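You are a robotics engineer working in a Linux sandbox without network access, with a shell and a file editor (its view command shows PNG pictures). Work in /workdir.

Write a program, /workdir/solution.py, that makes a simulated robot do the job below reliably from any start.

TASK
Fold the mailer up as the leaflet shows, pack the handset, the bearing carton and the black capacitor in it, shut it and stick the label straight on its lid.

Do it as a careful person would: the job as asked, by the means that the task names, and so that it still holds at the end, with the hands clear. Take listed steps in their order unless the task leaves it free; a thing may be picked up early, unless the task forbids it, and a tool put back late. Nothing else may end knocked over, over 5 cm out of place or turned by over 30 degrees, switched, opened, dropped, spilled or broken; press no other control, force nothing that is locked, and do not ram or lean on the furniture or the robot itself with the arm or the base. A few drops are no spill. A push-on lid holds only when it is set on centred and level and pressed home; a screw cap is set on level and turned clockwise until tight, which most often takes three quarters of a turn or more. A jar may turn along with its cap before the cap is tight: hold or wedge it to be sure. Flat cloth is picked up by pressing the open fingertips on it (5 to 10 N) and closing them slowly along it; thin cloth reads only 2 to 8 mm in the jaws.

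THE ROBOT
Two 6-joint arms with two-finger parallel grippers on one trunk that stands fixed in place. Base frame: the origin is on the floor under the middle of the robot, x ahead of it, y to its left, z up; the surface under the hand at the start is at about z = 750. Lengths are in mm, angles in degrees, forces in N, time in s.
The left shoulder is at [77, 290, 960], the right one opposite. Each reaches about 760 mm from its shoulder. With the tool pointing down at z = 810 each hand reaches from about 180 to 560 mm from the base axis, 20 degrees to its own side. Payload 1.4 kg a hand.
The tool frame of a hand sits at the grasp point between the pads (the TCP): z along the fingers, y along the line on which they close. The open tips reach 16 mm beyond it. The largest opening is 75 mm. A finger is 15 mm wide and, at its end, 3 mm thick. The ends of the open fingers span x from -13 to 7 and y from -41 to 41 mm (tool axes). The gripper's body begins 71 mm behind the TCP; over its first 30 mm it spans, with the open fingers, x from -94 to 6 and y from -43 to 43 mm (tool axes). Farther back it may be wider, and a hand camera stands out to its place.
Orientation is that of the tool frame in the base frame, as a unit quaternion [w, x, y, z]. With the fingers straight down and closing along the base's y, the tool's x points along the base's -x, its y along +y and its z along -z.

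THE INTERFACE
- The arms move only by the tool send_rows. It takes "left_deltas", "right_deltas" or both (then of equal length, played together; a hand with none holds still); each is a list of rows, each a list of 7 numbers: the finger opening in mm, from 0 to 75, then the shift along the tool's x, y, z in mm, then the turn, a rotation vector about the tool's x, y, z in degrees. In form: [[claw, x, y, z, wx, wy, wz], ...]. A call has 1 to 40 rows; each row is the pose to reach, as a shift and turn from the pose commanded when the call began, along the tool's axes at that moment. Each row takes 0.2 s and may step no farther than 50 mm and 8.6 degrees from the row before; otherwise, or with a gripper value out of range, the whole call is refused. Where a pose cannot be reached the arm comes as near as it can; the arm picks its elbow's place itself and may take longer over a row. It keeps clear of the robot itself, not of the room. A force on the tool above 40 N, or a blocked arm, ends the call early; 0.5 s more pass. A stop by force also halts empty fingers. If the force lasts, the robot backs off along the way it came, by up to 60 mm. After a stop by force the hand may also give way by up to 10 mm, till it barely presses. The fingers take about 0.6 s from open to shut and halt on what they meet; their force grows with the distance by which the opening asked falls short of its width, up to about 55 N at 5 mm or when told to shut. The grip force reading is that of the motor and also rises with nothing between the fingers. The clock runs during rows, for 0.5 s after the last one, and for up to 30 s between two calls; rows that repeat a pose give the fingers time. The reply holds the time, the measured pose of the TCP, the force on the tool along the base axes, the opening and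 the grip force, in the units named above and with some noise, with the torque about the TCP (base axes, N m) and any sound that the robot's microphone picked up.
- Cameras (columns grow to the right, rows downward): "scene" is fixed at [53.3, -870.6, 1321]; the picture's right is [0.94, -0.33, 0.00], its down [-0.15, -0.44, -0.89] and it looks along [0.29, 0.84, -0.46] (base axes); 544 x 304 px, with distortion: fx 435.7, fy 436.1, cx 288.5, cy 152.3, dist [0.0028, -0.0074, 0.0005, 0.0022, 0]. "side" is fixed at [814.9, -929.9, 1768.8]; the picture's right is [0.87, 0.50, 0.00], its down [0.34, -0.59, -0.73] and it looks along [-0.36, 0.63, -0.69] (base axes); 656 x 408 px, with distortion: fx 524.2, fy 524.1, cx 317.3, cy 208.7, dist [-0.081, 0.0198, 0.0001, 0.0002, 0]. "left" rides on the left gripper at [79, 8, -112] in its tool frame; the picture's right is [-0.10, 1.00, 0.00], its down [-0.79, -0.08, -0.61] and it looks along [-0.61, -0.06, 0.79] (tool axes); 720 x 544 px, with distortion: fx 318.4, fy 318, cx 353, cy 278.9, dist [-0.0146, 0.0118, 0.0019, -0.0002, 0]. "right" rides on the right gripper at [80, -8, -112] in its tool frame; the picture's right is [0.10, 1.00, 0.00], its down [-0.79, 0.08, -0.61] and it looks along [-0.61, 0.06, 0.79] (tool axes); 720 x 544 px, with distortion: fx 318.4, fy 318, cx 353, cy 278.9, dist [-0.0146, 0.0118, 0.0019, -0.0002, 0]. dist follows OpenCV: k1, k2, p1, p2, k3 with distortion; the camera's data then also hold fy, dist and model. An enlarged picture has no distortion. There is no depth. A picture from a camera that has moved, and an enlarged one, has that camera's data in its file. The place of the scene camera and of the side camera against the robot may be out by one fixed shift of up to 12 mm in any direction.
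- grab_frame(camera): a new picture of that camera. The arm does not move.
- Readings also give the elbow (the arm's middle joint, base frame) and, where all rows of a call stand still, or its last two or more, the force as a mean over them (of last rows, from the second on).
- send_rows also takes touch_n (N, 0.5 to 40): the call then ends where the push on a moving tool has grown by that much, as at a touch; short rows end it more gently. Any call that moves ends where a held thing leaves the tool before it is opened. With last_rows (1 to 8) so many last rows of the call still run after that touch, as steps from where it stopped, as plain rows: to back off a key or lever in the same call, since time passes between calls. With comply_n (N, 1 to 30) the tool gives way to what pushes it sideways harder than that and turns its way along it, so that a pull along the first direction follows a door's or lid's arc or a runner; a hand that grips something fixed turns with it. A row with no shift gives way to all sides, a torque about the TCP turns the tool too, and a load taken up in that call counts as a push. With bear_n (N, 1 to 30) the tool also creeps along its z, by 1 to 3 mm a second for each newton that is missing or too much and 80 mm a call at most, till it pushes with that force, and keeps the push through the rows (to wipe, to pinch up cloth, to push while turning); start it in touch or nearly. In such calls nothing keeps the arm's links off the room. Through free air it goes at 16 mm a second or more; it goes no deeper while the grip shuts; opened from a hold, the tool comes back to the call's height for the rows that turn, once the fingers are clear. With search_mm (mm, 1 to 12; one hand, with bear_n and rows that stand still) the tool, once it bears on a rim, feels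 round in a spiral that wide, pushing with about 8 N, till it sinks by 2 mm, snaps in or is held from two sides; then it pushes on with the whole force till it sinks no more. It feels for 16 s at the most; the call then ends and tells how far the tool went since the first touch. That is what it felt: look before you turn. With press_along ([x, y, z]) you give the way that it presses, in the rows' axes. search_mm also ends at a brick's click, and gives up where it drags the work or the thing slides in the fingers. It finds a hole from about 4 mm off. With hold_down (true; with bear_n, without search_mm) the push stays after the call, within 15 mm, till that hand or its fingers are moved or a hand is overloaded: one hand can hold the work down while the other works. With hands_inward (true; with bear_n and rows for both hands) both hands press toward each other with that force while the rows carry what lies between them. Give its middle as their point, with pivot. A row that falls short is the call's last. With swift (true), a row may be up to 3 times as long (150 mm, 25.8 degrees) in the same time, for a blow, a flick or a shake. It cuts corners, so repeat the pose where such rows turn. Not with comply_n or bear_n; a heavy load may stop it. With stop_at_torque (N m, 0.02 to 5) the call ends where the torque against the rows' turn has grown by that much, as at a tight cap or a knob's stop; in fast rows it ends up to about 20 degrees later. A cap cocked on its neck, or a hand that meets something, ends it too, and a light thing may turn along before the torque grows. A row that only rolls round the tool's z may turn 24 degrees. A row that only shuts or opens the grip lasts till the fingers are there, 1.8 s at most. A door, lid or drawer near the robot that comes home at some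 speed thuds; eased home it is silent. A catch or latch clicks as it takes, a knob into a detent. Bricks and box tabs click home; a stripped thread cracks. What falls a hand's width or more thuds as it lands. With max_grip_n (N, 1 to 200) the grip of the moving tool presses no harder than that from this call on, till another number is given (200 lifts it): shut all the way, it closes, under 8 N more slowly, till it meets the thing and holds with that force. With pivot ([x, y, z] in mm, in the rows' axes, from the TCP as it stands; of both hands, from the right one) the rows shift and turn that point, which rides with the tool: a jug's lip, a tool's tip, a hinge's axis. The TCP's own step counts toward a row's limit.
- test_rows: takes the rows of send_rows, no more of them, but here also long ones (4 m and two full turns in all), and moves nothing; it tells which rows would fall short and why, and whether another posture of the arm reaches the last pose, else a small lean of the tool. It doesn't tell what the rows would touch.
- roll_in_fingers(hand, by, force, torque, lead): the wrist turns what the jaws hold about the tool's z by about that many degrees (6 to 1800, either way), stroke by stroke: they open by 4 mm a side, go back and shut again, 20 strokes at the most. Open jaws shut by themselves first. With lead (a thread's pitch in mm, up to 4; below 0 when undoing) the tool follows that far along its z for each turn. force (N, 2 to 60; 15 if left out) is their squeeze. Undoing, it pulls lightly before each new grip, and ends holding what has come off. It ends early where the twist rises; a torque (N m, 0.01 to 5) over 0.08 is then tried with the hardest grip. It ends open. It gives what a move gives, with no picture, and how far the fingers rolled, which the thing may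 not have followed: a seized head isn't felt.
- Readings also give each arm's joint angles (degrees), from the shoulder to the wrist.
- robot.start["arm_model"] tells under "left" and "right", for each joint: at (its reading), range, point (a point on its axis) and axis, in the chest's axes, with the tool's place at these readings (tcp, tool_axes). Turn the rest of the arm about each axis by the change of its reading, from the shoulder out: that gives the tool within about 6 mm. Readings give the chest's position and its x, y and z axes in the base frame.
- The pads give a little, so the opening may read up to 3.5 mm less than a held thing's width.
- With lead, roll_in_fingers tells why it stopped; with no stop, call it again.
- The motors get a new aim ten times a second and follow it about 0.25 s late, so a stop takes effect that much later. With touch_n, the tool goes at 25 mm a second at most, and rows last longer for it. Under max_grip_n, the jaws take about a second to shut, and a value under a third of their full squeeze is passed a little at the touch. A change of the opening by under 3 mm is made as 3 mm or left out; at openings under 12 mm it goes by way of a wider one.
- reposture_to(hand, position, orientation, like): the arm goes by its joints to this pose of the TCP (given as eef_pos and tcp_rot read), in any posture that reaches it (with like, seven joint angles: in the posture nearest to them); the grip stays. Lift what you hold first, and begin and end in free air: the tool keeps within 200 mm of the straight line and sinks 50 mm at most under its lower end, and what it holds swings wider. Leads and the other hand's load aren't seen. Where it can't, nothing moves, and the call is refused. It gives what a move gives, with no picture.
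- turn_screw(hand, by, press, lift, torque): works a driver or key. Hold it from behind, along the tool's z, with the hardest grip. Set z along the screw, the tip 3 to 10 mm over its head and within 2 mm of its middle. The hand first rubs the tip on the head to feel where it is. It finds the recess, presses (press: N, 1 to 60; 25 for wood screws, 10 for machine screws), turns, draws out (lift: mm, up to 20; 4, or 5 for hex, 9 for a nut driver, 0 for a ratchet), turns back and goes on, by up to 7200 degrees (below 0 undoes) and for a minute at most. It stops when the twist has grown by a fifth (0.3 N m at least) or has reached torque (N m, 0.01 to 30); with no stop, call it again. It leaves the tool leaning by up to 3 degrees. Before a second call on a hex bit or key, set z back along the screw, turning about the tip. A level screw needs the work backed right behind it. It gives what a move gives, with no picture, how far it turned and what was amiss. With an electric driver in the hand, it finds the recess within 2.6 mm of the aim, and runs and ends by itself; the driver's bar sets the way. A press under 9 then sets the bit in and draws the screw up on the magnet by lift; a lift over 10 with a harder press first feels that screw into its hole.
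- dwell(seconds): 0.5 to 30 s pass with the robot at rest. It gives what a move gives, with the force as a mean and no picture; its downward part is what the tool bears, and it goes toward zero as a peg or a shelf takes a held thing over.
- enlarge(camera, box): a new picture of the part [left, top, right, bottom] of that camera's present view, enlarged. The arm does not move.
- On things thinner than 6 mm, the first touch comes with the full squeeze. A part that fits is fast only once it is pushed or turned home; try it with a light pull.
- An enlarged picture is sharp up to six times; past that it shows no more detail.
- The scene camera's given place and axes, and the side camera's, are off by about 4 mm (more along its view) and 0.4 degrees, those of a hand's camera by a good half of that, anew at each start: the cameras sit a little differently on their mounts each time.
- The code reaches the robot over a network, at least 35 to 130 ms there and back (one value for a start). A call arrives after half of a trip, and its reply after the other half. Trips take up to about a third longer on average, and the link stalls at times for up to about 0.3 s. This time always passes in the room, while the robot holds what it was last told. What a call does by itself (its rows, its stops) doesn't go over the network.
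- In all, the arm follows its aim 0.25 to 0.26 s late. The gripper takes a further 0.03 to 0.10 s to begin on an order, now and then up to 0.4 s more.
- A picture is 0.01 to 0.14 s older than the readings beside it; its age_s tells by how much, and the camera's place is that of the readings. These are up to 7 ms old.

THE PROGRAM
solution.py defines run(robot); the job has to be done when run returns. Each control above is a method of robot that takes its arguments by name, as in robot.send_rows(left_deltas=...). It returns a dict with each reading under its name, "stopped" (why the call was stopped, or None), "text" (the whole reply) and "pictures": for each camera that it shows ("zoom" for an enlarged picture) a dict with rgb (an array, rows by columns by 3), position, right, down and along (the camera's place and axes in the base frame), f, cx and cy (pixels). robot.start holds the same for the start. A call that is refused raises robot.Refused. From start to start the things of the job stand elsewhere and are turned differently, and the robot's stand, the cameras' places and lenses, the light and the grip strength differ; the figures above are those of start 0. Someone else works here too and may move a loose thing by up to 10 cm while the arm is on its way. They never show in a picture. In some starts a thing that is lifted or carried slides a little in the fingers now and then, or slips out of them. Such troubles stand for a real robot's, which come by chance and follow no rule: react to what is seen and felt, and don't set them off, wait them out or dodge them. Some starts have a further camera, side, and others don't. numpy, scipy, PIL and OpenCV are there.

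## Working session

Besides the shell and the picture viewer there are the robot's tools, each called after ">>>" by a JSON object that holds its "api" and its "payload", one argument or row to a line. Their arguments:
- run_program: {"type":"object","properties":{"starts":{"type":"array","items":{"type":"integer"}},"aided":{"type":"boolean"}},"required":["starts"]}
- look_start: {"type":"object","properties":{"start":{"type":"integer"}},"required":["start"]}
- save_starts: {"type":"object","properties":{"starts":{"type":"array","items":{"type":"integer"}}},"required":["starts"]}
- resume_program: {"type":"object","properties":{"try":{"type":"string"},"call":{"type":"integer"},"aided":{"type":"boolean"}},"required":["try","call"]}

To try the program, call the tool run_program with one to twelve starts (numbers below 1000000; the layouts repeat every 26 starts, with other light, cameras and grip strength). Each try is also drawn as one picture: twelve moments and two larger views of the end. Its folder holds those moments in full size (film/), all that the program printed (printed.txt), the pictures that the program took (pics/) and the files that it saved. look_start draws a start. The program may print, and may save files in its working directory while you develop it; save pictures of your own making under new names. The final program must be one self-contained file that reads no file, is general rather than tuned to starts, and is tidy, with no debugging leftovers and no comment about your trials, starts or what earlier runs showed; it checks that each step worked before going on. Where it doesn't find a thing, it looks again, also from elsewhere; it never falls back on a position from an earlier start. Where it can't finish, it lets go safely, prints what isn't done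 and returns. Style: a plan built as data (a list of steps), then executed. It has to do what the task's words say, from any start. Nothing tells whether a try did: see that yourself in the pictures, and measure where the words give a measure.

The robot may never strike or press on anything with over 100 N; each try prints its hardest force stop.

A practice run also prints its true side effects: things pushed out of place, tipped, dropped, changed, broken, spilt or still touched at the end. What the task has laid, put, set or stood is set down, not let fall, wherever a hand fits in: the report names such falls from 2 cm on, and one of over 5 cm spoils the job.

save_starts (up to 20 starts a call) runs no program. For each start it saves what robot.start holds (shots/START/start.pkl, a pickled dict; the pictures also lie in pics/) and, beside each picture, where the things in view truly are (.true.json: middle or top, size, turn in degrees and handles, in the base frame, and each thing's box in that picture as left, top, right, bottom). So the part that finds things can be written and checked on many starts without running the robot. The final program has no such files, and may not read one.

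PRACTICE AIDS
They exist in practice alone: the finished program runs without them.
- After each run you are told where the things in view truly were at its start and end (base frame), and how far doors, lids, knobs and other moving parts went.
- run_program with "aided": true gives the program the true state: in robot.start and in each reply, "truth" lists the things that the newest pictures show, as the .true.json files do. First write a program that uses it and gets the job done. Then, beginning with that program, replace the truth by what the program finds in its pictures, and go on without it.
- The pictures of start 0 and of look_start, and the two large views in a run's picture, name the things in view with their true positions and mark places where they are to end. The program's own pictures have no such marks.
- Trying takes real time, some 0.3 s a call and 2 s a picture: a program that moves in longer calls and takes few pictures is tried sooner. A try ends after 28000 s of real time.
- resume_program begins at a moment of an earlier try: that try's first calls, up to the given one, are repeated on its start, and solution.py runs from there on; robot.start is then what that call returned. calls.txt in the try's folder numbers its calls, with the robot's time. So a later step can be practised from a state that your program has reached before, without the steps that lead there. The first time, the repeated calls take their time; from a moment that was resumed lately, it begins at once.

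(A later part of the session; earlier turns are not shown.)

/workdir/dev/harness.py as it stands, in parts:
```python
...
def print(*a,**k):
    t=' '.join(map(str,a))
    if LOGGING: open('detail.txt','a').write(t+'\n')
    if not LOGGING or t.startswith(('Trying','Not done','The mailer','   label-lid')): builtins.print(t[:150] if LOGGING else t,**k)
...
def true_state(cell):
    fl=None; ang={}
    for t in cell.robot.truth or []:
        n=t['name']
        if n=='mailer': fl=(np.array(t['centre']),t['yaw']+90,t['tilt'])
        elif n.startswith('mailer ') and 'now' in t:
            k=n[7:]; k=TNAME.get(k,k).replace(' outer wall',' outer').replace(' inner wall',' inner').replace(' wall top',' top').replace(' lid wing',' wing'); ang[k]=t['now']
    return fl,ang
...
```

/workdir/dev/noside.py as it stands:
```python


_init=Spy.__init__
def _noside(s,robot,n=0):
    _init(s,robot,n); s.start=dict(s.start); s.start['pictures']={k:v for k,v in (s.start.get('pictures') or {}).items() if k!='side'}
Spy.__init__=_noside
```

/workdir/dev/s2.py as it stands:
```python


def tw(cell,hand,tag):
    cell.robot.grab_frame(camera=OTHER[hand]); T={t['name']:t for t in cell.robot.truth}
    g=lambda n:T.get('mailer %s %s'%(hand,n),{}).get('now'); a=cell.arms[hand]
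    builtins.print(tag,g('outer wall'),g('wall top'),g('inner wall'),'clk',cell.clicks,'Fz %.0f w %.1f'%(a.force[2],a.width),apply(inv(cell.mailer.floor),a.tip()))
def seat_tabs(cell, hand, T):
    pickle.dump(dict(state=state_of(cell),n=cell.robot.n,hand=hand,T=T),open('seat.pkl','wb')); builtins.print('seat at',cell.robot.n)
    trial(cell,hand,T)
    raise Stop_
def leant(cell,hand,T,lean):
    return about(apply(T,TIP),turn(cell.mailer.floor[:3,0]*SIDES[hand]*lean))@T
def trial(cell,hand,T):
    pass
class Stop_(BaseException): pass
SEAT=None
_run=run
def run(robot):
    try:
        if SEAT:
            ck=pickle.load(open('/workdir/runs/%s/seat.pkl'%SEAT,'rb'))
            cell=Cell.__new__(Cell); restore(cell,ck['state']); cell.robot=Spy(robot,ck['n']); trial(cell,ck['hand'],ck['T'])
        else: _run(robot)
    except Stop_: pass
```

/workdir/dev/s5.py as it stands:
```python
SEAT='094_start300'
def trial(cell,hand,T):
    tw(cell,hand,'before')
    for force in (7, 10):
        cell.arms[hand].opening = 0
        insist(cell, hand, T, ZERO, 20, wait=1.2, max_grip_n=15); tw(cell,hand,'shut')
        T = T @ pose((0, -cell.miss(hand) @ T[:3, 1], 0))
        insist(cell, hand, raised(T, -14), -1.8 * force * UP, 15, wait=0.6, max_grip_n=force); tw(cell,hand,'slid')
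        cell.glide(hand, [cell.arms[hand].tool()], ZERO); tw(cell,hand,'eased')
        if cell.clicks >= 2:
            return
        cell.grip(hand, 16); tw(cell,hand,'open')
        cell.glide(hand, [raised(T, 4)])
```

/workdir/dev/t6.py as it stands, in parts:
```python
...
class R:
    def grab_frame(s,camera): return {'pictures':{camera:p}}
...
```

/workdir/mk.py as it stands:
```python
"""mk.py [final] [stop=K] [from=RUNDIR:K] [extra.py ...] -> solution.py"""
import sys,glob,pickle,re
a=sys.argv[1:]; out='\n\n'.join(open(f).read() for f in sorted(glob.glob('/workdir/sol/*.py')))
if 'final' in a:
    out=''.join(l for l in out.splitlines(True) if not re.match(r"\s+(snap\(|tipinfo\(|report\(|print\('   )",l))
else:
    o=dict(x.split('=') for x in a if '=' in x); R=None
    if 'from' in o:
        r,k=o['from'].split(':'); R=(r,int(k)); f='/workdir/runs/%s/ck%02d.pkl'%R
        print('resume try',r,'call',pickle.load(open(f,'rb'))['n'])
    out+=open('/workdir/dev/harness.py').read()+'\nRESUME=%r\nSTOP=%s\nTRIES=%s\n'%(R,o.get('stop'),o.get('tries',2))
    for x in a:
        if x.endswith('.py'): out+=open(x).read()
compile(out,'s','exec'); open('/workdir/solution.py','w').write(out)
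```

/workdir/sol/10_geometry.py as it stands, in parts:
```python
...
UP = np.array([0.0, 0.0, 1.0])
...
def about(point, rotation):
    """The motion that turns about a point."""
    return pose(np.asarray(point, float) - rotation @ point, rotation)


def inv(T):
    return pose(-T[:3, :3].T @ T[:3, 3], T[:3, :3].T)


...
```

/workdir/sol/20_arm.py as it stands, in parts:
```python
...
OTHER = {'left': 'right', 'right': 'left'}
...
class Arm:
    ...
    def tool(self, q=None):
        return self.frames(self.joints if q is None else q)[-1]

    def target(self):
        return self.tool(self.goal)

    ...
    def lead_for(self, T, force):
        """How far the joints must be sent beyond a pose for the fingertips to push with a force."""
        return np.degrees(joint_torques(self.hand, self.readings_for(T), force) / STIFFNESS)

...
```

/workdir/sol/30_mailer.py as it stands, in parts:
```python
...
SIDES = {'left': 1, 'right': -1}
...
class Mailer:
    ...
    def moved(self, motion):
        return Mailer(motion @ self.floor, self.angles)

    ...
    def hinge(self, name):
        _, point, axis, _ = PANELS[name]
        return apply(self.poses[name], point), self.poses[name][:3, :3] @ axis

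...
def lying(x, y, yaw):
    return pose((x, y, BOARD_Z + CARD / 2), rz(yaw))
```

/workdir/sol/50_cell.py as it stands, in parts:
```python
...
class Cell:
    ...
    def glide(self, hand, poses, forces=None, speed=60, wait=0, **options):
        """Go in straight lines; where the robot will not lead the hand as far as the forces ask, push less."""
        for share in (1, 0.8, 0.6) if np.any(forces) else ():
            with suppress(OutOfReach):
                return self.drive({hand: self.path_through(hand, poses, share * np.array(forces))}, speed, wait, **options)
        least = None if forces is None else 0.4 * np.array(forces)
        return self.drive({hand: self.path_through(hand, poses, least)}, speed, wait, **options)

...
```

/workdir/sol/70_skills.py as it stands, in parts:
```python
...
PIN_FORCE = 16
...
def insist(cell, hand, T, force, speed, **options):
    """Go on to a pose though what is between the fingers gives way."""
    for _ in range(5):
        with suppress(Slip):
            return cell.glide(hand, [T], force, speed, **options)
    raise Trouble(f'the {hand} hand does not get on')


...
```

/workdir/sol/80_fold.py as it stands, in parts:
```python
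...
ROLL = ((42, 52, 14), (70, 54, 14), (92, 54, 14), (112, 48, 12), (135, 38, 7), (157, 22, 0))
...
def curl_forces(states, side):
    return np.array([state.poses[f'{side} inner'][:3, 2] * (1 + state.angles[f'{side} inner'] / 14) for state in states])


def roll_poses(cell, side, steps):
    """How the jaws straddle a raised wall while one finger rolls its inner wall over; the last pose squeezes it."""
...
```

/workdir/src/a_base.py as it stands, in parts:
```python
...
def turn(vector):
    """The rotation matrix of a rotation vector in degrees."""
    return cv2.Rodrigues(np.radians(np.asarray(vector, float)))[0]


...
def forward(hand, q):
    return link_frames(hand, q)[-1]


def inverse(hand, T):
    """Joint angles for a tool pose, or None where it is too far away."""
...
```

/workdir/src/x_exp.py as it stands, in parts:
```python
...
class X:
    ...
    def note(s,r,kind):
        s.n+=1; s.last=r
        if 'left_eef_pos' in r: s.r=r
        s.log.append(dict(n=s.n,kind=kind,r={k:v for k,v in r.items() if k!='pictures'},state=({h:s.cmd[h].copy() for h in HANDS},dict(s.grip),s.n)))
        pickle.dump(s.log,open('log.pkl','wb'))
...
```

>>> {"api": "resume_program", "payload": {
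  "try": "094_start300",
  "call": 454,
  "aided": true
}}

```text
start 300: the program ran to its end; ended at 439 s after 10 calls; force stops 0; side effects: post box front is still touched; post box left side is still touched; post box left inner is still touched; picture: runs/095_start300/film.png
truly, at the start (base frame, mm): mailer middle [437.0, 10.0, 763.0], turned -90.0 degrees; handset middle [478.0, 259.0, 770.0], turned -87.0 degrees; mailer inside top [441.0, 10.0, 764.0], turned -90.0 degrees; bearing carton middle [455.0, 382.0, 770.0], turned 51.0 degrees; black capacitor middle [354.0, 382.0, 771.0], turned 125.0 degrees; label middle [477.0, -310.0, 837.0], turned -90.0 degrees; mailer right front ear middle [352.0, -98.0, 763.0], turned to -0.0 degrees (shut 90.0, open 0.0); mailer front wall middle [350.0, 10.0, 763.0], turned to 0.0 degrees (shut 90.0, open 0.0); mailer left front ear middle [352.0, 118.0, 763.0], turned to -0.0 degrees (shut 90.0, open 0.0); mailer left inner wall middle [437.0, 193.0, 763.0], turned to -0.0 degrees (shut 90.0, open 0.0); mailer left wall top middle [437.0, 160.0, 763.0], turned to -0.0 degrees (shut 90.0, open 0.0); mailer left outer wall middle [437.0, 127.0, 763.0], turned to 0.0 degrees (shut 90.0, open 0.0); mailer right outer wall middle [437.0, -107.0, 763.0], turned to 0.0 degrees (shut 90.0, open 0.0); mailer right wall top middle [437.0, -140.0, 763.0], turned to -0.0 degrees (shut 90.0, open 0.0); mailer right inner wall middle [437.0, -173.0, 763.0], turned to -0.0 degrees (shut 90.0, open 0.0); mailer left back ear middle [522.0, 118.0, 763.0], turned to 0.0 degrees (shut 90.0, open 0.0)
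truly, at the end (base frame, mm): mailer middle [414.0, 4.0, 763.0], turned -90.0 degrees; handset middle [388.0, 299.0, 770.0], turned -59.0 degrees; mailer inside top [418.0, 4.0, 764.0], turned -90.0 degrees; bearing carton middle [455.0, 382.0, 770.0], turned 51.0 degrees; black capacitor middle [354.0, 382.0, 771.0], turned 125.0 degrees; label middle [477.0, -310.0, 837.0], turned -90.0 degrees; mailer left outer wall middle [414.0, 90.0, 794.0], turned to 89.7 degrees (shut 90.0, open 0.0); mailer left inner wall middle [414.0, 85.0, 795.0], turned to 91.8 degrees (shut 90.0, open 0.0); mailer left front ear middle [382.0, 88.0, 793.0], turned to 89.5 degrees (shut 90.0, open 0.0); mailer left back ear middle [447.0, 87.0, 794.0], turned to 89.5 degrees (shut 90.0, open 0.0); mailer left wall top middle [414.0, 87.0, 825.0], turned to 88.6 degrees (shut 90.0, open 0.0); mailer front wall middle [357.0, 4.0, 794.0], turned to 88.5 degrees (shut 90.0, open 0.0); mailer right front ear middle [356.0, -104.0, 792.0], turned to -0.6 degrees (shut 90.0, open 0.0); mailer right outer wall middle [413.0, -113.0, 763.0], turned to 0.7 degrees (shut 90.0, open 0.0); mailer back wall middle [471.0, 3.0, 794.0], turned to 87.0 degrees (shut 90.0, open 0.0); mailer left lid wing middle [468.0, 104.0, 881.0], turned to 1.4 degrees (shut 90.0, open 0.0)
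truly, parts that move: mailer right front ear turns from 90 (shut) to 0 (open) degrees: -0 at the start, -0.8 to 2.5 on the way, -0.6 at the end; mailer front wall turns from 90 (shut) to 0 (open) degrees: 0 at the start, -6.5 to 144.8 on the way, 88.5 at the end; mailer left front ear turns from 90 (shut) to 0 (open) degrees: -0 at the start, -8 to 153.7 on the way, 89.5 at the end; mailer left inner wall turns from 90 (shut) to 0 (open) degrees: -0 at the start, -0 to 105 on the way, 91.8 at the end; mailer left wall top turns from 90 (shut) to 0 (open) degrees: -0 at the start, -0 to 103.5 on the way, 88.6 at the end; mailer left outer wall turns from 90 (shut) to 0 (open) degrees: 0 at the start, -0.4 to 90.4 on the way, 89.7 at the end; mailer right outer wall turns from 90 (shut) to 0 (open) degrees: 0 at the start, 0 to 3.1 on the way, 0.7 at the end; mailer right wall top turns from 90 (shut) to 0 (open) degrees: -0 at the start, -0 to 3.3 on the way, 3.3 at the end
before 90.4 103.3 56.6 clk 0 Fz 3 w 21.8 [-3.  75.6 25.7]
shut 90.4 72.0 104.5 clk 0 Fz -1 w 10.1 [-1.1 82.7 25.9]
   SOUND 460 heard click, click
slid 89.7 88.6 91.8 clk 2 Fz 12 w 6.2 [ 0.7 84.4  8.7]
eased 89.7 88.6 91.8 clk 2 Fz 4 w 6.2 [ 2.  83.9  9.2]
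```

```bash
cd /workdir; cat > dev/s6.py <<'E'
def adopt(cell,hand,T):
    old={h:a.joints.copy() for h,a in cell.arms.items()}
    cell.note(cell.robot.grab_frame(camera='right'))
    cell.note(cell.robot.start)
    for h,a in cell.arms.items():
        d=a.joints-old[h]; builtins.print(h,'dq',d)
        a.command=forward(h,inverse(h,a.command)+d); a.goal=a.goal+d
    fl,_=true_state(cell)
    new=cell.to_world@lying(fl[0][0],fl[0][1],fl[1]); was=cell.to_world@lying(413.4,4,0)
    M=new@inv(was); cell.mailer=cell.mailer.moved(M); builtins.print(fl)
    return M@T
_trial=trial
def trial(cell,hand,T): _trial(cell,hand,adopt(cell,hand,T))
E
python3 mk.py tries=1 dev/noside.py dev/s2.py dev/s5.py dev/s6.py; sync
```

```text
(no output)
```

>>> {"api": "resume_program", "payload": {
  "try": "089_start300",
  "call": 441,
  "aided": true
}}

```text
start 300: the program ran to its end; ended at 455 s after 30 calls; force stops 0; side effects: post box is still touched; post box front is still touched; post box left inner is still touched; picture: runs/096_start300/film.png
truly, at the start (base frame, mm): mailer middle [437.0, 10.0, 763.0], turned -90.0 degrees; handset middle [478.0, 259.0, 770.0], turned -87.0 degrees; mailer inside top [441.0, 10.0, 764.0], turned -90.0 degrees; bearing carton middle [455.0, 382.0, 770.0], turned 51.0 degrees; black capacitor middle [354.0, 382.0, 771.0], turned 125.0 degrees; label middle [477.0, -310.0, 837.0], turned -90.0 degrees; mailer right front ear middle [352.0, -98.0, 763.0], turned to -0.0 degrees (shut 90.0, open 0.0); mailer front wall middle [350.0, 10.0, 763.0], turned to 0.0 degrees (shut 90.0, open 0.0); mailer left front ear middle [352.0, 118.0, 763.0], turned to -0.0 degrees (shut 90.0, open 0.0); mailer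 left inner wall middle [437.0, 193.0, 763.0], turned to -0.0 degrees (shut 90.0, open 0.0); mailer left wall top middle [437.0, 160.0, 763.0], turned to -0.0 degrees (shut 90.0, open 0.0); mailer left outer wall middle [437.0, 127.0, 763.0], turned to 0.0 degrees (shut 90.0, open 0.0); mailer right outer wall middle [437.0, -107.0, 763.0], turned to 0.0 degrees (shut 90.0, open 0.0); mailer right wall top middle [437.0, -140.0, 763.0], turned to -0.0 degrees (shut 90.0, open 0.0); mailer right inner wall middle [437.0, -173.0, 763.0], turned to -0.0 degrees (shut 90.0, open 0.0); mailer left back ear middle [522.0, 118.0, 763.0], turned to 0.0 degrees (shut 90.0, open 0.0)
truly, at the end (base frame, mm): mailer middle [402.0, -7.0, 763.0], turned -91.0 degrees; handset middle [385.0, 298.0, 770.0], turned -60.0 degrees; mailer inside top [406.0, -7.0, 764.0], turned -91.0 degrees; bearing carton middle [455.0, 382.0, 770.0], turned 51.0 degrees; black capacitor middle [354.0, 382.0, 771.0], turned 125.0 degrees; label middle [477.0, -310.0, 837.0], turned -90.0 degrees; mailer left inner wall middle [404.0, 68.0, 798.0], turned to 107.7 degrees (shut 90.0, open 0.0); mailer left outer wall middle [404.0, 79.0, 794.0], turned to 89.4 degrees (shut 90.0, open 0.0); mailer left wall top middle [404.0, 77.0, 826.0], turned to 59.2 degrees (shut 90.0, open 0.0); mailer left front ear middle [373.0, 77.0, 792.0], turned to 89.5 degrees (shut 90.0, open 0.0); mailer left back ear middle [437.0, 76.0, 794.0], turned to 89.4 degrees (shut 90.0, open 0.0); mailer front wall middle [347.0, -6.0, 794.0], turned to 91.4 degrees (shut 90.0, open 0.0); mailer right front ear middle [344.0, -114.0, 792.0], turned to -0.6 degrees (shut 90.0, open 0.0); mailer right outer wall middle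 [399.0, -124.0, 763.0], turned to 0.6 degrees (shut 90.0, open 0.0); mailer left lid wing middle [460.0, 92.0, 881.0], turned to 2.0 degrees (shut 90.0, open 0.0); mailer back wall middle [460.0, -8.0, 794.0], turned to 85.4 degrees (shut 90.0, open 0.0)
truly, parts that move: mailer right front ear turns from 90 (shut) to 0 (open) degrees: -0 at the start, -0.6 to -0 on the way, -0.6 at the end; mailer front wall turns from 90 (shut) to 0 (open) degrees: 0 at the start, 0 to 91.4 on the way, 91.4 at the end; mailer left front ear turns from 90 (shut) to 0 (open) degrees: -0 at the start, -0 to 89.6 on the way, 89.5 at the end; mailer left inner wall turns from 90 (shut) to 0 (open) degrees: -0 at the start, -0 to 115.6 on the way, 107.7 at the end; mailer left wall top turns from 90 (shut) to 0 (open) degrees: -0 at the start, -0 to 71 on the way, 59.2 at the end; mailer left outer wall turns from 90 (shut) to 0 (open) degrees: 0 at the start, 0 to 90 on the way, 89.4 at the end; mailer right outer wall turns from 90 (shut) to 0 (open) degrees: 0 at the start, 0 to 0.7 on the way, 0.6 at the end; mailer right wall top turns from 90 (shut) to 0 (open) degrees: -0 at the start, -0 to 1.2 on the way, 1.2 at the end
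left dq [ 2.5 -0.2  0.4  0.9  1.1  2.3]
right dq [-0.4  2.9 -0.   3.7  2.7 -1.7]
(array([401.,  -7., 763.]), -1.0, 0)
before 89.9 70.8 90.9 clk 0 Fz 1 w 22.1 [-4.5 75.7 24.4]
shut 89.9 69.7 110.5 clk 0 Fz -2 w 6.0 [-2.7 85.  23.2]
slid 89.9 70.8 109.3 clk 0 Fz 10 w 6.2 [-0.8 85.6  8.2]
eased 89.9 71.0 109.2 clk 0 Fz 1 w 6.2 [ 0.4 85.2  8.2]
open 89.7 68.0 107.1 clk 0 Fz 0 w 16.3 [ 0.3 84.9  8.2]
shut 90.0 64.4 115.6 clk 0 Fz 3 w 6.0 [ 1.2 85.  31.3]
slid 89.9 69.2 111.0 clk 0 Fz 16 w 6.0 [ 3.9 86.   9.3]
eased 89.9 69.7 110.4 clk 0 Fz 2 w 6.0 [ 5.6 83.7 10.3]
open 89.7 66.5 108.9 clk 0 Fz -0 w 16.1 [ 5.4 83.8 10.1]
```

```bash
cd /workdir; wc runs/096_start300/calls.txt; head -5 runs/096_start300/calls.txt | cut -c1-250; sed -n '/== 20 /,$p' runs/094_start300/detail.txt | cut -c1-260; ls runs/096_start300 runs/096_start300/film
```

```text
  471  1884 10150 runs/096_start300/calls.txt
1 0.5 s test_rows
2 3.1 s send_rows
3 3.2 s test_rows
4 5.0 s send_rows
5 5.4 s test_rows
== 20 roll_side left (call 407)
   MOVED 412 mailer [412.   3. 763.] -> [408.  -3. 782.] yaw -91.0 tilt 8
   [419 t400 tilt 57.0 lack 8.4] M [423.3  -5.3 784.5] yaw -0.2 (true [423.9  -3.8 783. ] -1 tilt 8) front 84/85 back 87/87 lid 10/? LFE 89/89 LBE 91/? RBE 0/-6 RO 4/2
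   [428 t404 tilt 65.4 lack -3.3] M [422.2  -4.5 789.9] yaw 0.3 (true [422.9  -1.8 788. ] -0 tilt 10) front 83/84 back 87/86 lid 10/? LFE 89/89 LBE 91/? RO 5/2 RT 0/3
   MOVED 435 mailer [410.   1. 788.] -> [413.   3. 764.] yaw -90.0 tilt 1
   [440 t417 rolling] M [425.7   0.5 762.9] yaw -0.1 (true [425.9   1.2 763. ] -0 tilt 0) front 90/89 back 87/? lid 10/8 LFE 89/90 LBE 91/90 LO 90/90 LT 21/32 LI 21/13
   [440 ] l tip(m) [-4.7 64.1 94.3] miss [ 3.6 -0.6  5.2] F [1.2 0.8 0.7] w 0.0
   [442 ] l tip(m) [-2.2 71.1 96.3] miss [ 2.1 17.7 -3.5] F [-2.4  1.5  1.3] w 51.8
   [444 ] l tip(m) [-3.6 62.3 76.4] miss [ 3.6 13.2  1.6] F [-0.9  0.8  0.2] w 55.0
   [446 ] l tip(m) [-5.7 62.5 57.8] miss [5.6 7.7 5.8] F [1.  0.2 1.7] w 55.0
   [448 ] l tip(m) [-6.  66.5 42. ] miss [6.  1.  9.2] F [-0.4  1.6  2.5] w 48.2
   [450 ] l tip(m) [-4.2 69.1 34.7] miss [ 4.1 -0.2  3.9] F [-1.9  0.7  2.7] w 37.7
runs/096_start300:
calls.txt
film
film.png
pics
printed.txt
solution.py

runs/096_start300/film:
00_425s.png
01_425s.png
02_425s.png
03_450s.png
04_450s.png
05_450s.png
06_450s.png
07_450s.png
08_450s.png
09_455s.png
10_455s.png
11_455s.png
```

```bash
cd /workdir; python3 - <<'E'
import glob,re
for f in sorted(glob.glob('runs/0[78]*/detail.txt'))[-40:]:
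    out=[]
    side=None
    for l in open(f):
        m=re.match(r'== \d+ roll_side (\w)',l)
        if m: side=m[1].upper(); out.append('|'+side)
        m=re.search(r'(rolling|squeezed|slid)\] M',l)
        if m and side:
            g=lambda k:(re.search(' '+side+k+r' \S+/(\S+)',l) or [0,'?'])[1]
            out.append('%s %s,%s'%(m[1][:2],g('T'),g('I')))
    print(f.split('/')[1],' '.join(out))
E
```

```text
077_start0 
077_start1 |L
077_start11 
077_start12 
077_start17 |L |L sq 72,108 sl 88,93 |R sq 78,102 sl 89,92
077_start2 |L sq 76,105
077_start20 
077_start22 
077_start23 
077_start3 
077_start5 
077_start7 
080_start10 |L sq 72,108 sl 75,106 sq 70,110 sl 76,104 sq 71,109 sl 74,106 sq 70,110 sl 76,104 |L sq 48,64 sl 39,73 sq 29,86 sl 22,93 sq 29,87 sl 13,105 sq 29,89
080_start12 
080_start15 
080_start18 |L sq 27,113 sl 30,115 sq 41,118 sl 53,120 sq 54,125 sl 56,124 sq 54,126 sl 58,122
080_start2 |L sq 27,113 sl 22,111 sq 37,115 sl 26,113 sq 34,118 sl 24,112 sq 36,118 sl 36,113 |L sq 38,125 sl 39,130 sq 26,78 sl 26,78 sq 26,78 sl 26,78 sq 26,78 sl 26,78
080_start20 
080_start21 |L
080_start24 
080_start4 
080_start6 
080_start8 
080_start9 
081_start0 |L sq 74,106 sl 87,94 sq 86,94 sl 88,92 |R sq 77,103 sl 88,92
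081_start1 |L sq 76,104 sl 88,92 |R sq 77,103 sl 88,92
081_start10 |L sq 68,112 sl 69,111 sq 65,115 sl 69,111 sq 64,116 sl 68,112 sq 62,117 sl 71,109
081_start11 |L sq 74,106 sl 88,92 |R sq 74,107 sl 88,93
081_start12 |L sq 74,107 sl 88,92 |R sq 79,101 sl 88,92
081_start13 |L sq 72,108 sl 87,94 sq 86,94 sl 88,92 |R sq 77,103 sl 88,92
081_start19 |L sq 70,110 sl 72,108 sq 68,112 sl 72,108 sq 68,112 sl 69,111 sq 67,113 sl 71,109
081_start21 |L sq 76,104 sl 86,94 sq 85,95 sl 88,93 |R sq 76,104 sl 88,92
081_start22 |L sq 67,113 sl 69,111 sq 65,115 sl 71,109 sq 65,115 sl 70,110 sq 64,116 sl 75,106
081_start5 |L sq 78,102 sl 88,92 |R sq 77,103 sl 88,92
081_start7 
081_start9 |L sq 74,107 sl 88,92 |R sq 72,108 sl 88,92
```

```bash
cd /workdir; sed -n '415,442p' runs/096_start300/calls.txt | tr '\n' ';'; echo; sed -n '428,455p' runs/094_start300/calls.txt | tr '\n' ';'; echo; grep -h "rolling\] M" runs/0[4-8]*/detail.txt | grep -o " [LR]T 21/[0-9-]* [LR]I 21/[0-9-]*" | tr '\n' ';' | cut -c1-3000
```

```text
415 401.4 s enlarge;416 403.5 s test_rows;417 403.6 s test_rows;418 406.1 s send_rows;419 406.2 s test_rows;420 407.8 s send_rows;421 407.9 s test_rows;422 409.5 s send_rows;423 409.6 s test_rows;424 411.2 s send_rows;425 411.4 s test_rows;426 415.2 s send_rows;427 415.3 s grab_frame;428 415.4 s test_rows;429 417.2 s send_rows;430 417.4 s test_rows;431 418.6 s send_rows;432 418.7 s test_rows;433 420.1 s send_rows;434 420.2 s test_rows;435 421.3 s send_rows;436 421.4 s test_rows;437 422.9 s send_rows;438 423.0 s test_rows;439 424.6 s send_rows;440 424.7 s test_rows;441 426.1 s send_rows;442 426.2 s grab_frame;
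428 403.9 s enlarge;429 405.5 s test_rows;430 405.6 s test_rows;431 408.0 s send_rows;432 408.2 s test_rows;433 409.8 s send_rows;434 409.9 s test_rows;435 411.5 s send_rows;436 411.6 s test_rows;437 413.4 s send_rows;438 413.6 s test_rows;439 417.4 s send_rows;440 417.5 s grab_frame;441 417.6 s test_rows;442 419.4 s send_rows;443 419.6 s test_rows;444 421.3 s send_rows;445 421.4 s test_rows;446 422.8 s send_rows;447 422.9 s test_rows;448 424.1 s send_rows;449 424.2 s test_rows;450 425.2 s send_rows;451 425.3 s test_rows;452 426.3 s send_rows;453 426.4 s test_rows;454 428.0 s send_rows;
```

```bash
cd /workdir; cat > solution.py <<'E'
def run(robot):
    robot.grab_frame(camera='right'); robot.enlarge(camera='side',box=[250,60,450,184]); robot.grab_frame(camera='right')
E
```

```text
(no output)
```

>>> {"api": "resume_program", "payload": {
  "try": "089_start300",
  "call": 427,
  "aided": true
}}

```text
start 300: the program ran to its end; ended at 416 s after 3 calls; force stops 0; side effects: post box is still touched; post box front is still touched; post box left inner is still touched; picture: runs/097_start300/film.png
truly, at the start (base frame, mm): mailer middle [437.0, 10.0, 763.0], turned -90.0 degrees; handset middle [478.0, 259.0, 770.0], turned -87.0 degrees; mailer inside top [441.0, 10.0, 764.0], turned -90.0 degrees; bearing carton middle [455.0, 382.0, 770.0], turned 51.0 degrees; black capacitor middle [354.0, 382.0, 771.0], turned 125.0 degrees; label middle [477.0, -310.0, 837.0], turned -90.0 degrees; mailer right front ear middle [352.0, -98.0, 763.0], turned to -0.0 degrees (shut 90.0, open 0.0); mailer front wall middle [350.0, 10.0, 763.0], turned to 0.0 degrees (shut 90.0, open 0.0); mailer left front ear middle [352.0, 118.0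, 763.0], turned to -0.0 degrees (shut 90.0, open 0.0); mailer left inner wall middle [437.0, 193.0, 763.0], turned to -0.0 degrees (shut 90.0, open 0.0); mailer left wall top middle [437.0, 160.0, 763.0], turned to -0.0 degrees (shut 90.0, open 0.0); mailer left outer wall middle [437.0, 127.0, 763.0], turned to 0.0 degrees (shut 90.0, open 0.0); mailer right outer wall middle [437.0, -107.0, 763.0], turned to 0.0 degrees (shut 90.0, open 0.0); mailer right wall top middle [437.0, -140.0, 763.0], turned to -0.0 degrees (shut 90.0, open 0.0); mailer right inner wall middle [437.0, -173.0, 763.0], turned to -0.0 degrees (shut 90.0, open 0.0); mailer left back ear middle [522.0, 118.0, 763.0], turned to 0.0 degrees (shut 90.0, open 0.0)
truly, at the end (base frame, mm): mailer middle [401.0, -7.0, 763.0], turned -91.0 degrees; handset middle [385.0, 298.0, 770.0], turned -60.0 degrees; mailer inside top [405.0, -7.0, 764.0], turned -91.0 degrees; bearing carton middle [455.0, 382.0, 770.0], turned 51.0 degrees; black capacitor middle [354.0, 382.0, 771.0], turned 125.0 degrees; label middle [477.0, -310.0, 837.0], turned -90.0 degrees; mailer left inner wall middle [402.0, 54.0, 851.0], turned to 12.7 degrees (shut 90.0, open 0.0); mailer left wall top middle [403.0, 77.0, 827.0], turned to 31.9 degrees (shut 90.0, open 0.0); mailer front wall middle [346.0, -6.0, 794.0], turned to 91.8 degrees (shut 90.0, open 0.0); mailer right front ear middle [343.0, -114.0, 792.0], turned to -0.6 degrees (shut 90.0, open 0.0); mailer left outer wall middle [403.0, 78.0, 794.0], turned to 90.4 degrees (shut 90.0, open 0.0); mailer left front ear middle [372.0, 77.0, 792.0], turned to 89.9 degrees (shut 90.0, open 0.0); mailer left lid wing middle [459.0, 92.0, 881.0], turned to 2.0 degrees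 (shut 90.0, open 0.0); mailer left back ear middle [436.0, 76.0, 794.0], turned to 90.0 degrees (shut 90.0, open 0.0); mailer right outer wall middle [399.0, -124.0, 763.0], turned to 0.7 degrees (shut 90.0, open 0.0); mailer lid middle [458.0, -8.0, 880.0], turned to 8.5 degrees (shut 90.0, open 0.0)
truly, parts that move: mailer right front ear turns from 90 (shut) to 0 (open) degrees: -0 at the start, -0.9 to 2.6 on the way, -0.6 at the end; mailer front wall turns from 90 (shut) to 0 (open) degrees: 0 at the start, -6.1 to 144.6 on the way, 91.8 at the end; mailer left front ear turns from 90 (shut) to 0 (open) degrees: -0 at the start, -7.6 to 152.3 on the way, 89.9 at the end; mailer left inner wall turns from 90 (shut) to 0 (open) degrees: -0 at the start, -0 to 12.7 on the way, 12.7 at the end; mailer left wall top turns from 90 (shut) to 0 (open) degrees: -0 at the start, -0 to 31.9 on the way, 31.9 at the end; mailer left outer wall turns from 90 (shut) to 0 (open) degrees: 0 at the start, -0.3 to 90.4 on the way, 90.4 at the end; mailer right outer wall turns from 90 (shut) to 0 (open) degrees: 0 at the start, 0 to 3.2 on the way, 0.7 at the end; mailer right wall top turns from 90 (shut) to 0 (open) degrees: -0 at the start, -0 to 2.6 on the way, 1.3 at the end
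```

```bash
cd /workdir; python3 - <<'E'
import glob,re
for f in sorted(glob.glob('runs/0[5678]*/detail.txt')):
    out=[]
    side=None;n=0
    for l in open(f):
        m=re.match(r'== \d+ roll_side (\w)',l)
        if m: side=m[1].upper(); out.append('|'+side); n=0
        m=re.search(r'(squeezed|slid)\] M',l)
        if m and side and n<2:
            n+=1
            g=lambda k:(re.search(' '+k+r' \S+/(\S+)',l) or [0,'?'])[1]
            out.append('%s T%s f%s b%s'%(m[1][:2],g(side+'T'),g('front'),g('back')))
    if any(len(o)>3 for o in out): print(f.split('/')[1],' '.join(out))
E
```

```text
077_start17 |L |L sq T72 f89 b86 sl T88 f89 b87 |R sq T78 f89 b? sl T89 f89 b?
077_start2 |L sq T76 f89 b85
080_start10 |L sq T72 f90 b83 sl T75 f89 b83 |L sq T48 f90 b92 sl T39 f90 b92
080_start18 |L sq T27 f90 b72 sl T30 f90 b73
080_start2 |L sq T27 f87 b66 sl T22 f86 b66 |L sq T38 f89 b78 sl T39 f92 b77
081_start0 |L sq T74 f89 b84 sl T87 f89 b84 |R sq T77 f89 b? sl T88 f89 b?
081_start1 |L sq T76 f89 b85 sl T88 f89 b87 |R sq T77 f89 b? sl T88 f89 b?
081_start10 |L sq T68 f90 b82 sl T69 f90 b82
081_start11 |L sq T74 f88 b85 sl T88 f88 b87 |R sq T74 f89 b? sl T88 f89 b?
081_start12 |L sq T74 f90 b84 sl T88 f90 b87 |R sq T79 f90 b? sl T88 f90 b?
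081_start13 |L sq T72 f88 b84 sl T87 f88 b84 |R sq T77 f89 b? sl T88 f90 b?
081_start19 |L sq T70 f90 b83 sl T72 f90 b83
081_start21 |L sq T76 f90 b84 sl T86 f90 b84 |R sq T76 f89 b? sl T88 f89 b?
081_start22 |L sq T67 f89 b82 sl T69 f89 b82
081_start5 |L sq T78 f90 b84 sl T88 f90 b87 |R sq T77 f89 b? sl T88 f89 b?
081_start9 |L sq T74 f88 b84 sl T88 f88 b87 |R sq T72 f88 b? sl T88 f89 b?
```

```bash
cd /workdir; python3 - <<'E'
t=open('dev/s2.py').read()
t=t.replace("g('inner wall'),'clk'","g('inner wall'),'f',T.get('mailer front wall',{}).get('now'),'b',T.get('mailer back wall',{}).get('now'),'clk'")
open('dev/s2.py','w').write(t)
t=open('dev/s5.py').read()
t=t.replace("    for force in (7, 10):","""    holder=OTHER[hand]; point,axis=cell.mailer.hinge('front')
    cell.glide(holder,[about(point,turn(-5*axis))@cell.arms[holder].target()],-2*UP); tw(cell,hand,'leant')
    for force in (7, 10):""")
open('dev/s7.py','w').write(t)
E
python3 mk.py tries=1 dev/noside.py dev/s2.py dev/s7.py dev/s6.py; sync
```

```text
(no output)
```

>>> {"api": "resume_program", "payload": {
  "try": "089_start300",
  "call": 441,
  "aided": true
}}

```text
start 300: the program ran to its end; ended at 456 s after 33 calls; force stops 0; side effects: post box is still touched; post box front is still touched; post box left inner is still touched; picture: runs/098_start300/film.png
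truly, at the start (base frame, mm): mailer middle [437.0, 10.0, 763.0], turned -90.0 degrees; handset middle [478.0, 259.0, 770.0], turned -87.0 degrees; mailer inside top [441.0, 10.0, 764.0], turned -90.0 degrees; bearing carton middle [455.0, 382.0, 770.0], turned 51.0 degrees; black capacitor middle [354.0, 382.0, 771.0], turned 125.0 degrees; label middle [477.0, -310.0, 837.0], turned -90.0 degrees; mailer right front ear middle [352.0, -98.0, 763.0], turned to -0.0 degrees (shut 90.0, open 0.0); mailer front wall middle [350.0, 10.0, 763.0], turned to 0.0 degrees (shut 90.0, open 0.0); mailer left front ear middle [352.0, 118.0, 763.0], turned to -0.0 degrees (shut 90.0, open 0.0); mailer left inner wall middle [437.0, 193.0, 763.0], turned to -0.0 degrees (shut 90.0, open 0.0); mailer left wall top middle [437.0, 160.0, 763.0], turned to -0.0 degrees (shut 90.0, open 0.0); mailer left outer wall middle [437.0, 127.0, 763.0], turned to 0.0 degrees (shut 90.0, open 0.0); mailer right outer wall middle [437.0, -107.0, 763.0], turned to 0.0 degrees (shut 90.0, open 0.0); mailer right wall top middle [437.0, -140.0, 763.0], turned to -0.0 degrees (shut 90.0, open 0.0); mailer right inner wall middle [437.0, -173.0, 763.0], turned to -0.0 degrees (shut 90.0, open 0.0); mailer left back ear middle [522.0, 118.0, 763.0], turned to 0.0 degrees (shut 90.0, open 0.0)
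truly, at the end (base frame, mm): mailer middle [401.0, -7.0, 763.0], turned -91.0 degrees; handset middle [385.0, 298.0, 770.0], turned -60.0 degrees; mailer inside top [405.0, -7.0, 764.0], turned -91.0 degrees; bearing carton middle [455.0, 382.0, 770.0], turned 51.0 degrees; black capacitor middle [354.0, 382.0, 771.0], turned 125.0 degrees; label middle [477.0, -310.0, 837.0], turned -90.0 degrees; mailer left inner wall middle [403.0, 68.0, 797.0], turned to 103.3 degrees (shut 90.0, open 0.0); mailer left outer wall middle [403.0, 79.0, 794.0], turned to 89.3 degrees (shut 90.0, open 0.0); mailer left front ear middle [370.0, 77.0, 794.0], turned to 89.4 degrees (shut 90.0, open 0.0); mailer left wall top middle [403.0, 77.0, 826.0], turned to 64.6 degrees (shut 90.0, open 0.0); mailer left back ear middle [437.0, 76.0, 794.0], turned to 89.4 degrees (shut 90.0, open 0.0); mailer front wall middle [344.0, -6.0, 794.0], turned to 86.9 degrees (shut 90.0, open 0.0); mailer right front ear middle [341.0, -114.0, 792.0], turned to -0.6 degrees (shut 90.0, open 0.0); mailer right outer wall middle [399.0, -124.0, 763.0], turned to 0.6 degrees (shut 90.0, open 0.0); mailer left lid wing middle [460.0, 92.0, 881.0], turned to 2.0 degrees (shut 90.0, open 0.0); mailer back wall middle [460.0, -9.0, 794.0], turned to 85.3 degrees (shut 90.0, open 0.0)
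truly, parts that move: mailer right front ear turns from 90 (shut) to 0 (open) degrees: -0 at the start, -0.6 to -0 on the way, -0.6 at the end; mailer front wall turns from 90 (shut) to 0 (open) degrees: 0 at the start, 0 to 91.3 on the way, 86.9 at the end; mailer left front ear turns from 90 (shut) to 0 (open) degrees: -0 at the start, -0 to 89.6 on the way, 89.4 at the end; mailer left inner wall turns from 90 (shut) to 0 (open) degrees: -0 at the start, -0 to 111.2 on the way, 103.3 at the end; mailer left wall top turns from 90 (shut) to 0 (open) degrees: -0 at the start, -0 to 75.7 on the way, 64.6 at the end; mailer left outer wall turns from 90 (shut) to 0 (open) degrees: 0 at the start, 0 to 89.9 on the way, 89.3 at the end; mailer right outer wall turns from 90 (shut) to 0 (open) degrees: 0 at the start, 0 to 0.7 on the way, 0.6 at the end; mailer right wall top turns from 90 (shut) to 0 (open) degrees: -0 at the start, -0 to 1.2 on the way, 1.2 at the end
left dq [ 2.5 -0.2  0.4  0.9  1.1  2.3]
right dq [-0.4  2.9 -0.   3.7  2.7 -1.7]
(array([401.,  -7., 763.]), -1.0, 0)
before 89.9 70.8 90.9 f 91.3 b 85.5 clk 0 Fz 1 w 22.1 [-4.5 75.7 24.4]
leant 89.9 70.8 90.9 f 87.1 b 85.5 clk 0 Fz 1 w 22.1 [-4.6 75.7 24.2]
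shut 89.8 70.7 109.4 f 87.2 b 85.4 clk 0 Fz -1 w 6.0 [-3.1 85.1 23.5]
slid 89.8 74.1 106.2 f 87.1 b 85.4 clk 0 Fz 10 w 6.2 [-1.5 85.4  7.6]
eased 89.8 74.2 106.1 f 87.1 b 85.4 clk 0 Fz 2 w 6.2 [-0.2 84.9  8.1]
open 89.6 70.6 104.8 f 87.0 b 85.4 clk 0 Fz 1 w 16.3 [-0.5 84.4  8.2]
shut 89.9 68.9 111.2 f 87.0 b 85.3 clk 0 Fz 4 w 6.0 [-0.9 84.9 30.9]
slid 89.7 75.0 105.3 f 86.9 b 85.3 clk 0 Fz 15 w 6.2 [ 2.7 85.8  8.6]
eased 89.7 75.7 104.6 f 86.9 b 85.3 clk 0 Fz 1 w 6.0 [ 4.9 84.7  9.3]
open 89.6 70.4 105.2 f 86.9 b 85.3 clk 0 Fz 0 w 16.3 [ 4.5 84.7  9. ]
```

```bash
cd /workdir; cat > dev/s8.py <<'E'
_seat=trial
def trial(cell,side,T):
    holder=OTHER[side]; point,axis=cell.mailer.hinge('front'); box=cell.mailer
    tw(cell,side,'curled')
    cell.glide(holder,[about(point,turn(-LEAN*axis))@cell.arms[holder].target()],-PIN_FORCE*UP); tw(cell,side,'leant')
    cell.arms[side].opening=13
    rolled, rolls = roll_poses(cell, side, ROLL)
    forces = curl_forces(rolled, side) - 2.5 * SIDES[side] * box.floor[:3, 1]
    for k, (inner, opening, _) in enumerate(ROLL):
        insist(cell, side, rolls[k], forces[k] if inner < 120 else -3 * UP, 40, opening=opening); tw(cell,side,'roll%d'%inner)
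    cell.glide(holder, [cell.arms[holder].tool()], -2 * UP)
    _seat(cell,side,rolls[-1])
LEAN=5
E
cat > dev/s6b.py <<'E'
_adopt=adopt
def adopt(cell,hand,T):
    a=cell.arms[OTHER[hand]]
    l=a.lead_for(a.target(),-PIN_FORCE*UP); a.command=forward(OTHER[hand],inverse(OTHER[hand],a.command)+l-a.lead); a.lead=l
    return _adopt(cell,hand,T)
E
python3 mk.py tries=1 dev/noside.py dev/s2.py dev/s5.py dev/s8.py dev/s6.py dev/s6b.py; sync
```

```text
(no output)
```

>>> {"api": "resume_program", "payload": {
  "try": "089_start300",
  "call": 427,
  "aided": true
}}

```text
start 300: the program ran to its end; ended at 457 s after 55 calls; force stops 0; side effects: post box is still touched; post box front is still touched; post box left inner is still touched; picture: runs/099_start300/film.png
truly, at the start (base frame, mm): mailer middle [437.0, 10.0, 763.0], turned -90.0 degrees; handset middle [478.0, 259.0, 770.0], turned -87.0 degrees; mailer inside top [441.0, 10.0, 764.0], turned -90.0 degrees; bearing carton middle [455.0, 382.0, 770.0], turned 51.0 degrees; black capacitor middle [354.0, 382.0, 771.0], turned 125.0 degrees; label middle [477.0, -310.0, 837.0], turned -90.0 degrees; mailer right front ear middle [352.0, -98.0, 763.0], turned to -0.0 degrees (shut 90.0, open 0.0); mailer front wall middle [350.0, 10.0, 763.0], turned to 0.0 degrees (shut 90.0, open 0.0); mailer left front ear middle [352.0, 118.0, 763.0], turned to -0.0 degrees (shut 90.0, open 0.0); mailer left inner wall middle [437.0, 193.0, 763.0], turned to -0.0 degrees (shut 90.0, open 0.0); mailer left wall top middle [437.0, 160.0, 763.0], turned to -0.0 degrees (shut 90.0, open 0.0); mailer left outer wall middle [437.0, 127.0, 763.0], turned to 0.0 degrees (shut 90.0, open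 0.0); mailer right outer wall middle [437.0, -107.0, 763.0], turned to 0.0 degrees (shut 90.0, open 0.0); mailer right wall top middle [437.0, -140.0, 763.0], turned to -0.0 degrees (shut 90.0, open 0.0); mailer right inner wall middle [437.0, -173.0, 763.0], turned to -0.0 degrees (shut 90.0, open 0.0); mailer left back ear middle [522.0, 118.0, 763.0], turned to 0.0 degrees (shut 90.0, open 0.0)
truly, at the end (base frame, mm): mailer middle [404.0, -4.0, 764.0], turned -91.0 degrees; handset middle [385.0, 298.0, 770.0], turned -60.0 degrees; mailer inside top [408.0, -4.0, 765.0], turned -91.0 degrees; bearing carton middle [455.0, 382.0, 770.0], turned 51.0 degrees; black capacitor middle [354.0, 382.0, 771.0], turned 125.0 degrees; label middle [477.0, -310.0, 837.0], turned -90.0 degrees; mailer left inner wall middle [406.0, 59.0, 802.0], turned to 46.4 degrees (shut 90.0, open 0.0); mailer left wall top middle [407.0, 81.0, 826.0], turned to 95.2 degrees (shut 90.0, open 0.0); mailer left outer wall middle [406.0, 82.0, 795.0], turned to 88.8 degrees (shut 90.0, open 0.0); mailer left front ear middle [373.0, 80.0, 796.0], turned to 89.4 degrees (shut 90.0, open 0.0); mailer front wall middle [346.0, -3.0, 795.0], turned to 85.2 degrees (shut 90.0, open 0.0); mailer right front ear middle [343.0, -111.0, 794.0], turned to -0.6 degrees (shut 90.0, open 0.0); mailer left back ear middle [440.0, 79.0, 794.0], turned to 89.4 degrees (shut 90.0, open 0.0); mailer back wall middle [463.0, -5.0, 794.0], turned to 86.0 degrees (shut 90.0, open 0.0); mailer right outer wall middle [402.0, -121.0, 764.0], turned to 0.4 degrees (shut 90.0, open 0.0); mailer lid middle [462.0, -5.0, 880.0], turned to 8.1 degrees (shut 90.0, open 0.0)
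truly, parts that move: mailer right front ear turns from 90 (shut) to 0 (open) degrees: -0 at the start, -0.6 to -0 on the way, -0.6 at the end; mailer front wall turns from 90 (shut) to 0 (open) degrees: 0 at the start, 0 to 91.8 on the way, 85.2 at the end; mailer left front ear turns from 90 (shut) to 0 (open) degrees: -0 at the start, -0 to 138.6 on the way, 89.4 at the end; mailer left inner wall turns from 90 (shut) to 0 (open) degrees: -0 at the start, -5.6 to 53.5 on the way, 46.4 at the end; mailer left wall top turns from 90 (shut) to 0 (open) degrees: -0 at the start, -0 to 101.7 on the way, 95.2 at the end; mailer left outer wall turns from 90 (shut) to 0 (open) degrees: 0 at the start, 0 to 93 on the way, 88.8 at the end; mailer right outer wall turns from 90 (shut) to 0 (open) degrees: 0 at the start, 0 to 0.7 on the way, 0.4 at the end; mailer right wall top turns from 90 (shut) to 0 (open) degrees: -0 at the start, -0 to 1.2 on the way, 1.2 at the end
left dq [ -4.2 -17.4  25.  -34.8 -18.2   0.1]
right dq [-0.2  3.  -0.3  4.4  3.4 -1.7]
(array([401.,  -7., 763.]), -1.0, 0)
curled 90.4 31.9 12.7 f 91.8 b None clk 0 Fz 0 w 0.0 [-5.3 63.6 95.4]
leant 90.4 32.2 12.4 f 87.5 b None clk 0 Fz -0 w 0.0 [-5.4 63.5 95.5]
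roll42 90.4 34.0 11.4 f 87.4 b None clk 0 Fz 1 w 52.1 [ -4.6  68.6 105.6]
roll70 90.3 51.5 13.4 f 87.4 b None clk 0 Fz 1 w 55.2 [-4.1 57.5 87.3]
roll92 90.4 65.3 8.1 f 87.3 b None clk 0 Fz 8 w 55.0 [-4.9 58.8 76.8]
roll112 91.3 72.7 2.9 f 87.1 b None clk 0 Fz 18 w 48.0 [-3.1 61.3 74.7]
roll135 91.9 84.3 1.6 f 86.8 b None clk 0 Fz 21 w 37.9 [-1.8 63.5 71.1]
roll157 93.0 88.0 -0.1 f 86.6 b None clk 0 Fz 22 w 22.6 [-0.8 67.6 68.1]
before 93.0 88.4 -0.8 f 85.7 b None clk 0 Fz 21 w 22.3 [ 1.7 66.2 68.3]
shut 92.8 88.4 -0.5 f 85.7 b None clk 0 Fz 10 w 0.0 [21.4 74.5 68.9]
slid 92.9 92.4 -5.6 f 85.4 b None clk 0 Fz 31 w 0.0 [20.3 74.4 63.1]
eased 89.6 72.1 1.6 f 85.6 b None clk 0 Fz -0 w 0.0 [25.9 72.6 74.7]
open 90.2 72.9 3.3 f 85.6 b None clk 0 Fz -1 w 16.1 [25.9 71.5 76. ]
shut 90.3 101.1 28.1 f 85.7 b 85.5 clk 0 Fz 3 w 0.0 [17.4 60.7 54.7]
slid 89.9 101.7 53.3 f 85.9 b 86.0 clk 0 Fz 13 w 0.0 [-6.2 52.2  6.9]
eased 89.7 100.7 52.3 f 85.9 b 86.0 clk 0 Fz -2 w 0.0 [-5.8 49.   9.2]
open 89.1 99.8 53.5 f 85.8 b 86.0 clk 0 Fz -1 w 15.8 [-5.8 44.7 10.3]
```

```bash
cd /workdir; python3 - <<'E'
import glob,re
for f in sorted(glob.glob('runs/0[6789]*/detail.txt')):
    out=[]
    for l in open(f):
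        m=re.match(r'== \d+ roll_side (\w)',l)
        if m: out.append('|'+m[1].upper())
        m=re.search(r'(rolling|squeezed)\] M',l)
        if m and not (out and out[-1].startswith('sq')):
            g=lambda k:(re.search(' '+k+r' (\S+/\S+)',l) or [0,'?'])[1]
            out.append('%s f%s b%s'%(m[1][:2],g('front'),g('back')))
    if any(len(o)>3 for o in out): print(f.split('/')[1],' '.join(out))
E
ls runs | tr '\n' ' ' | cut -c1-1500; ls runs/082_start32 | head -3
```

```text
077_start17 |L |L sq f87/89 b86/86 |R sq f87/89 b88/?
077_start2 |L sq f89/89 b87/85
080_start10 |L sq f88/90 b86/83 |L sq f88/90 b84/92
080_start18 |L sq f89/90 b70/72
080_start2 |L sq f86/87 b87/66 |L sq f91/89 b83/78
081_start0 |L sq f89/89 b87/84 |R sq f89/89 b87/?
081_start1 |L sq f88/89 b87/85 |R sq f88/89 b88/?
081_start10 |L sq f89/90 b86/82
081_start11 |L sq f89/88 b87/85 |R sq f89/89 b89/?
081_start12 |L sq f89/90 b86/84 |R sq f90/90 b87/?
081_start13 |L sq f89/88 b86/84 |R sq f89/89 b88/?
081_start19 |L sq f89/90 b86/83
081_start21 |L sq f89/90 b85/84 |R sq f89/89 b87/?
081_start22 |L sq f89/89 b86/82
081_start5 |L sq f89/90 b86/84 |R sq f89/89 b88/?
081_start9 |L sq f88/88 b86/84 |R sq f89/88 b88/?
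094_start300 |L ro f90/89 b87/?
003_start0 004_start0 005_start0 006_start0 007_start0 007_start4 008_start0 009_start0 010_start0 011_start0 012_start4 013_start4 014_start4 015_start4 016_start4 017_start0 018_start4 019_start4 020_start4 021_start4 022_start4 023_start0 024_start0 025_start0 025_start4 026_start4 027_start4 028_start4 029_start4 030_start4 031_start4 032_start4 033_start4 034_start4 035_start4 036_start4 037_start4 038_start4 039_start4 040_start4 041_start4 042_start4 043_start4 044_start4 045_start4 046_start4 047_start4 048_start4 049_start4 050_start4 051_start4 052_start4 053_start4 054_start4 055_start4 056_start4 057_start4 058_start4 059_start4 060_start4 061_start4 062_start4 063_start4 064_start4 065_start4 066_start4 067_start4 068_start4 069_start4 070_start4 071_start4 072_start4 073_start4 074_start4 075_start4 076_start12 076_start2 076_start22 076_start3 077_start0 077_start1 077_start11 077_start12 077_start17 077_start2 077_start20 077_start22 077_start23 077_start3 077_start5 077_start7 078_start0 078_start1 078_start2 079_start2 080_start10 080_start12 080_start15 080_start18 080_start2 080_start20 080_start21 080_start24 080_start4 080_start6 080_start8 080_start9 081_start0 081_start1 081_start10 081_start11 081_start12 081_start13 081_start19 081_start21 081_start22 081_start5 081_start7 081_start9 082_start10 082_start11 082_start12 082_start19 082_start21 082_start22 082_start28 082_start29 082_start32 082_start33 082_start49 082_start50 086_start104 086_start108
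```

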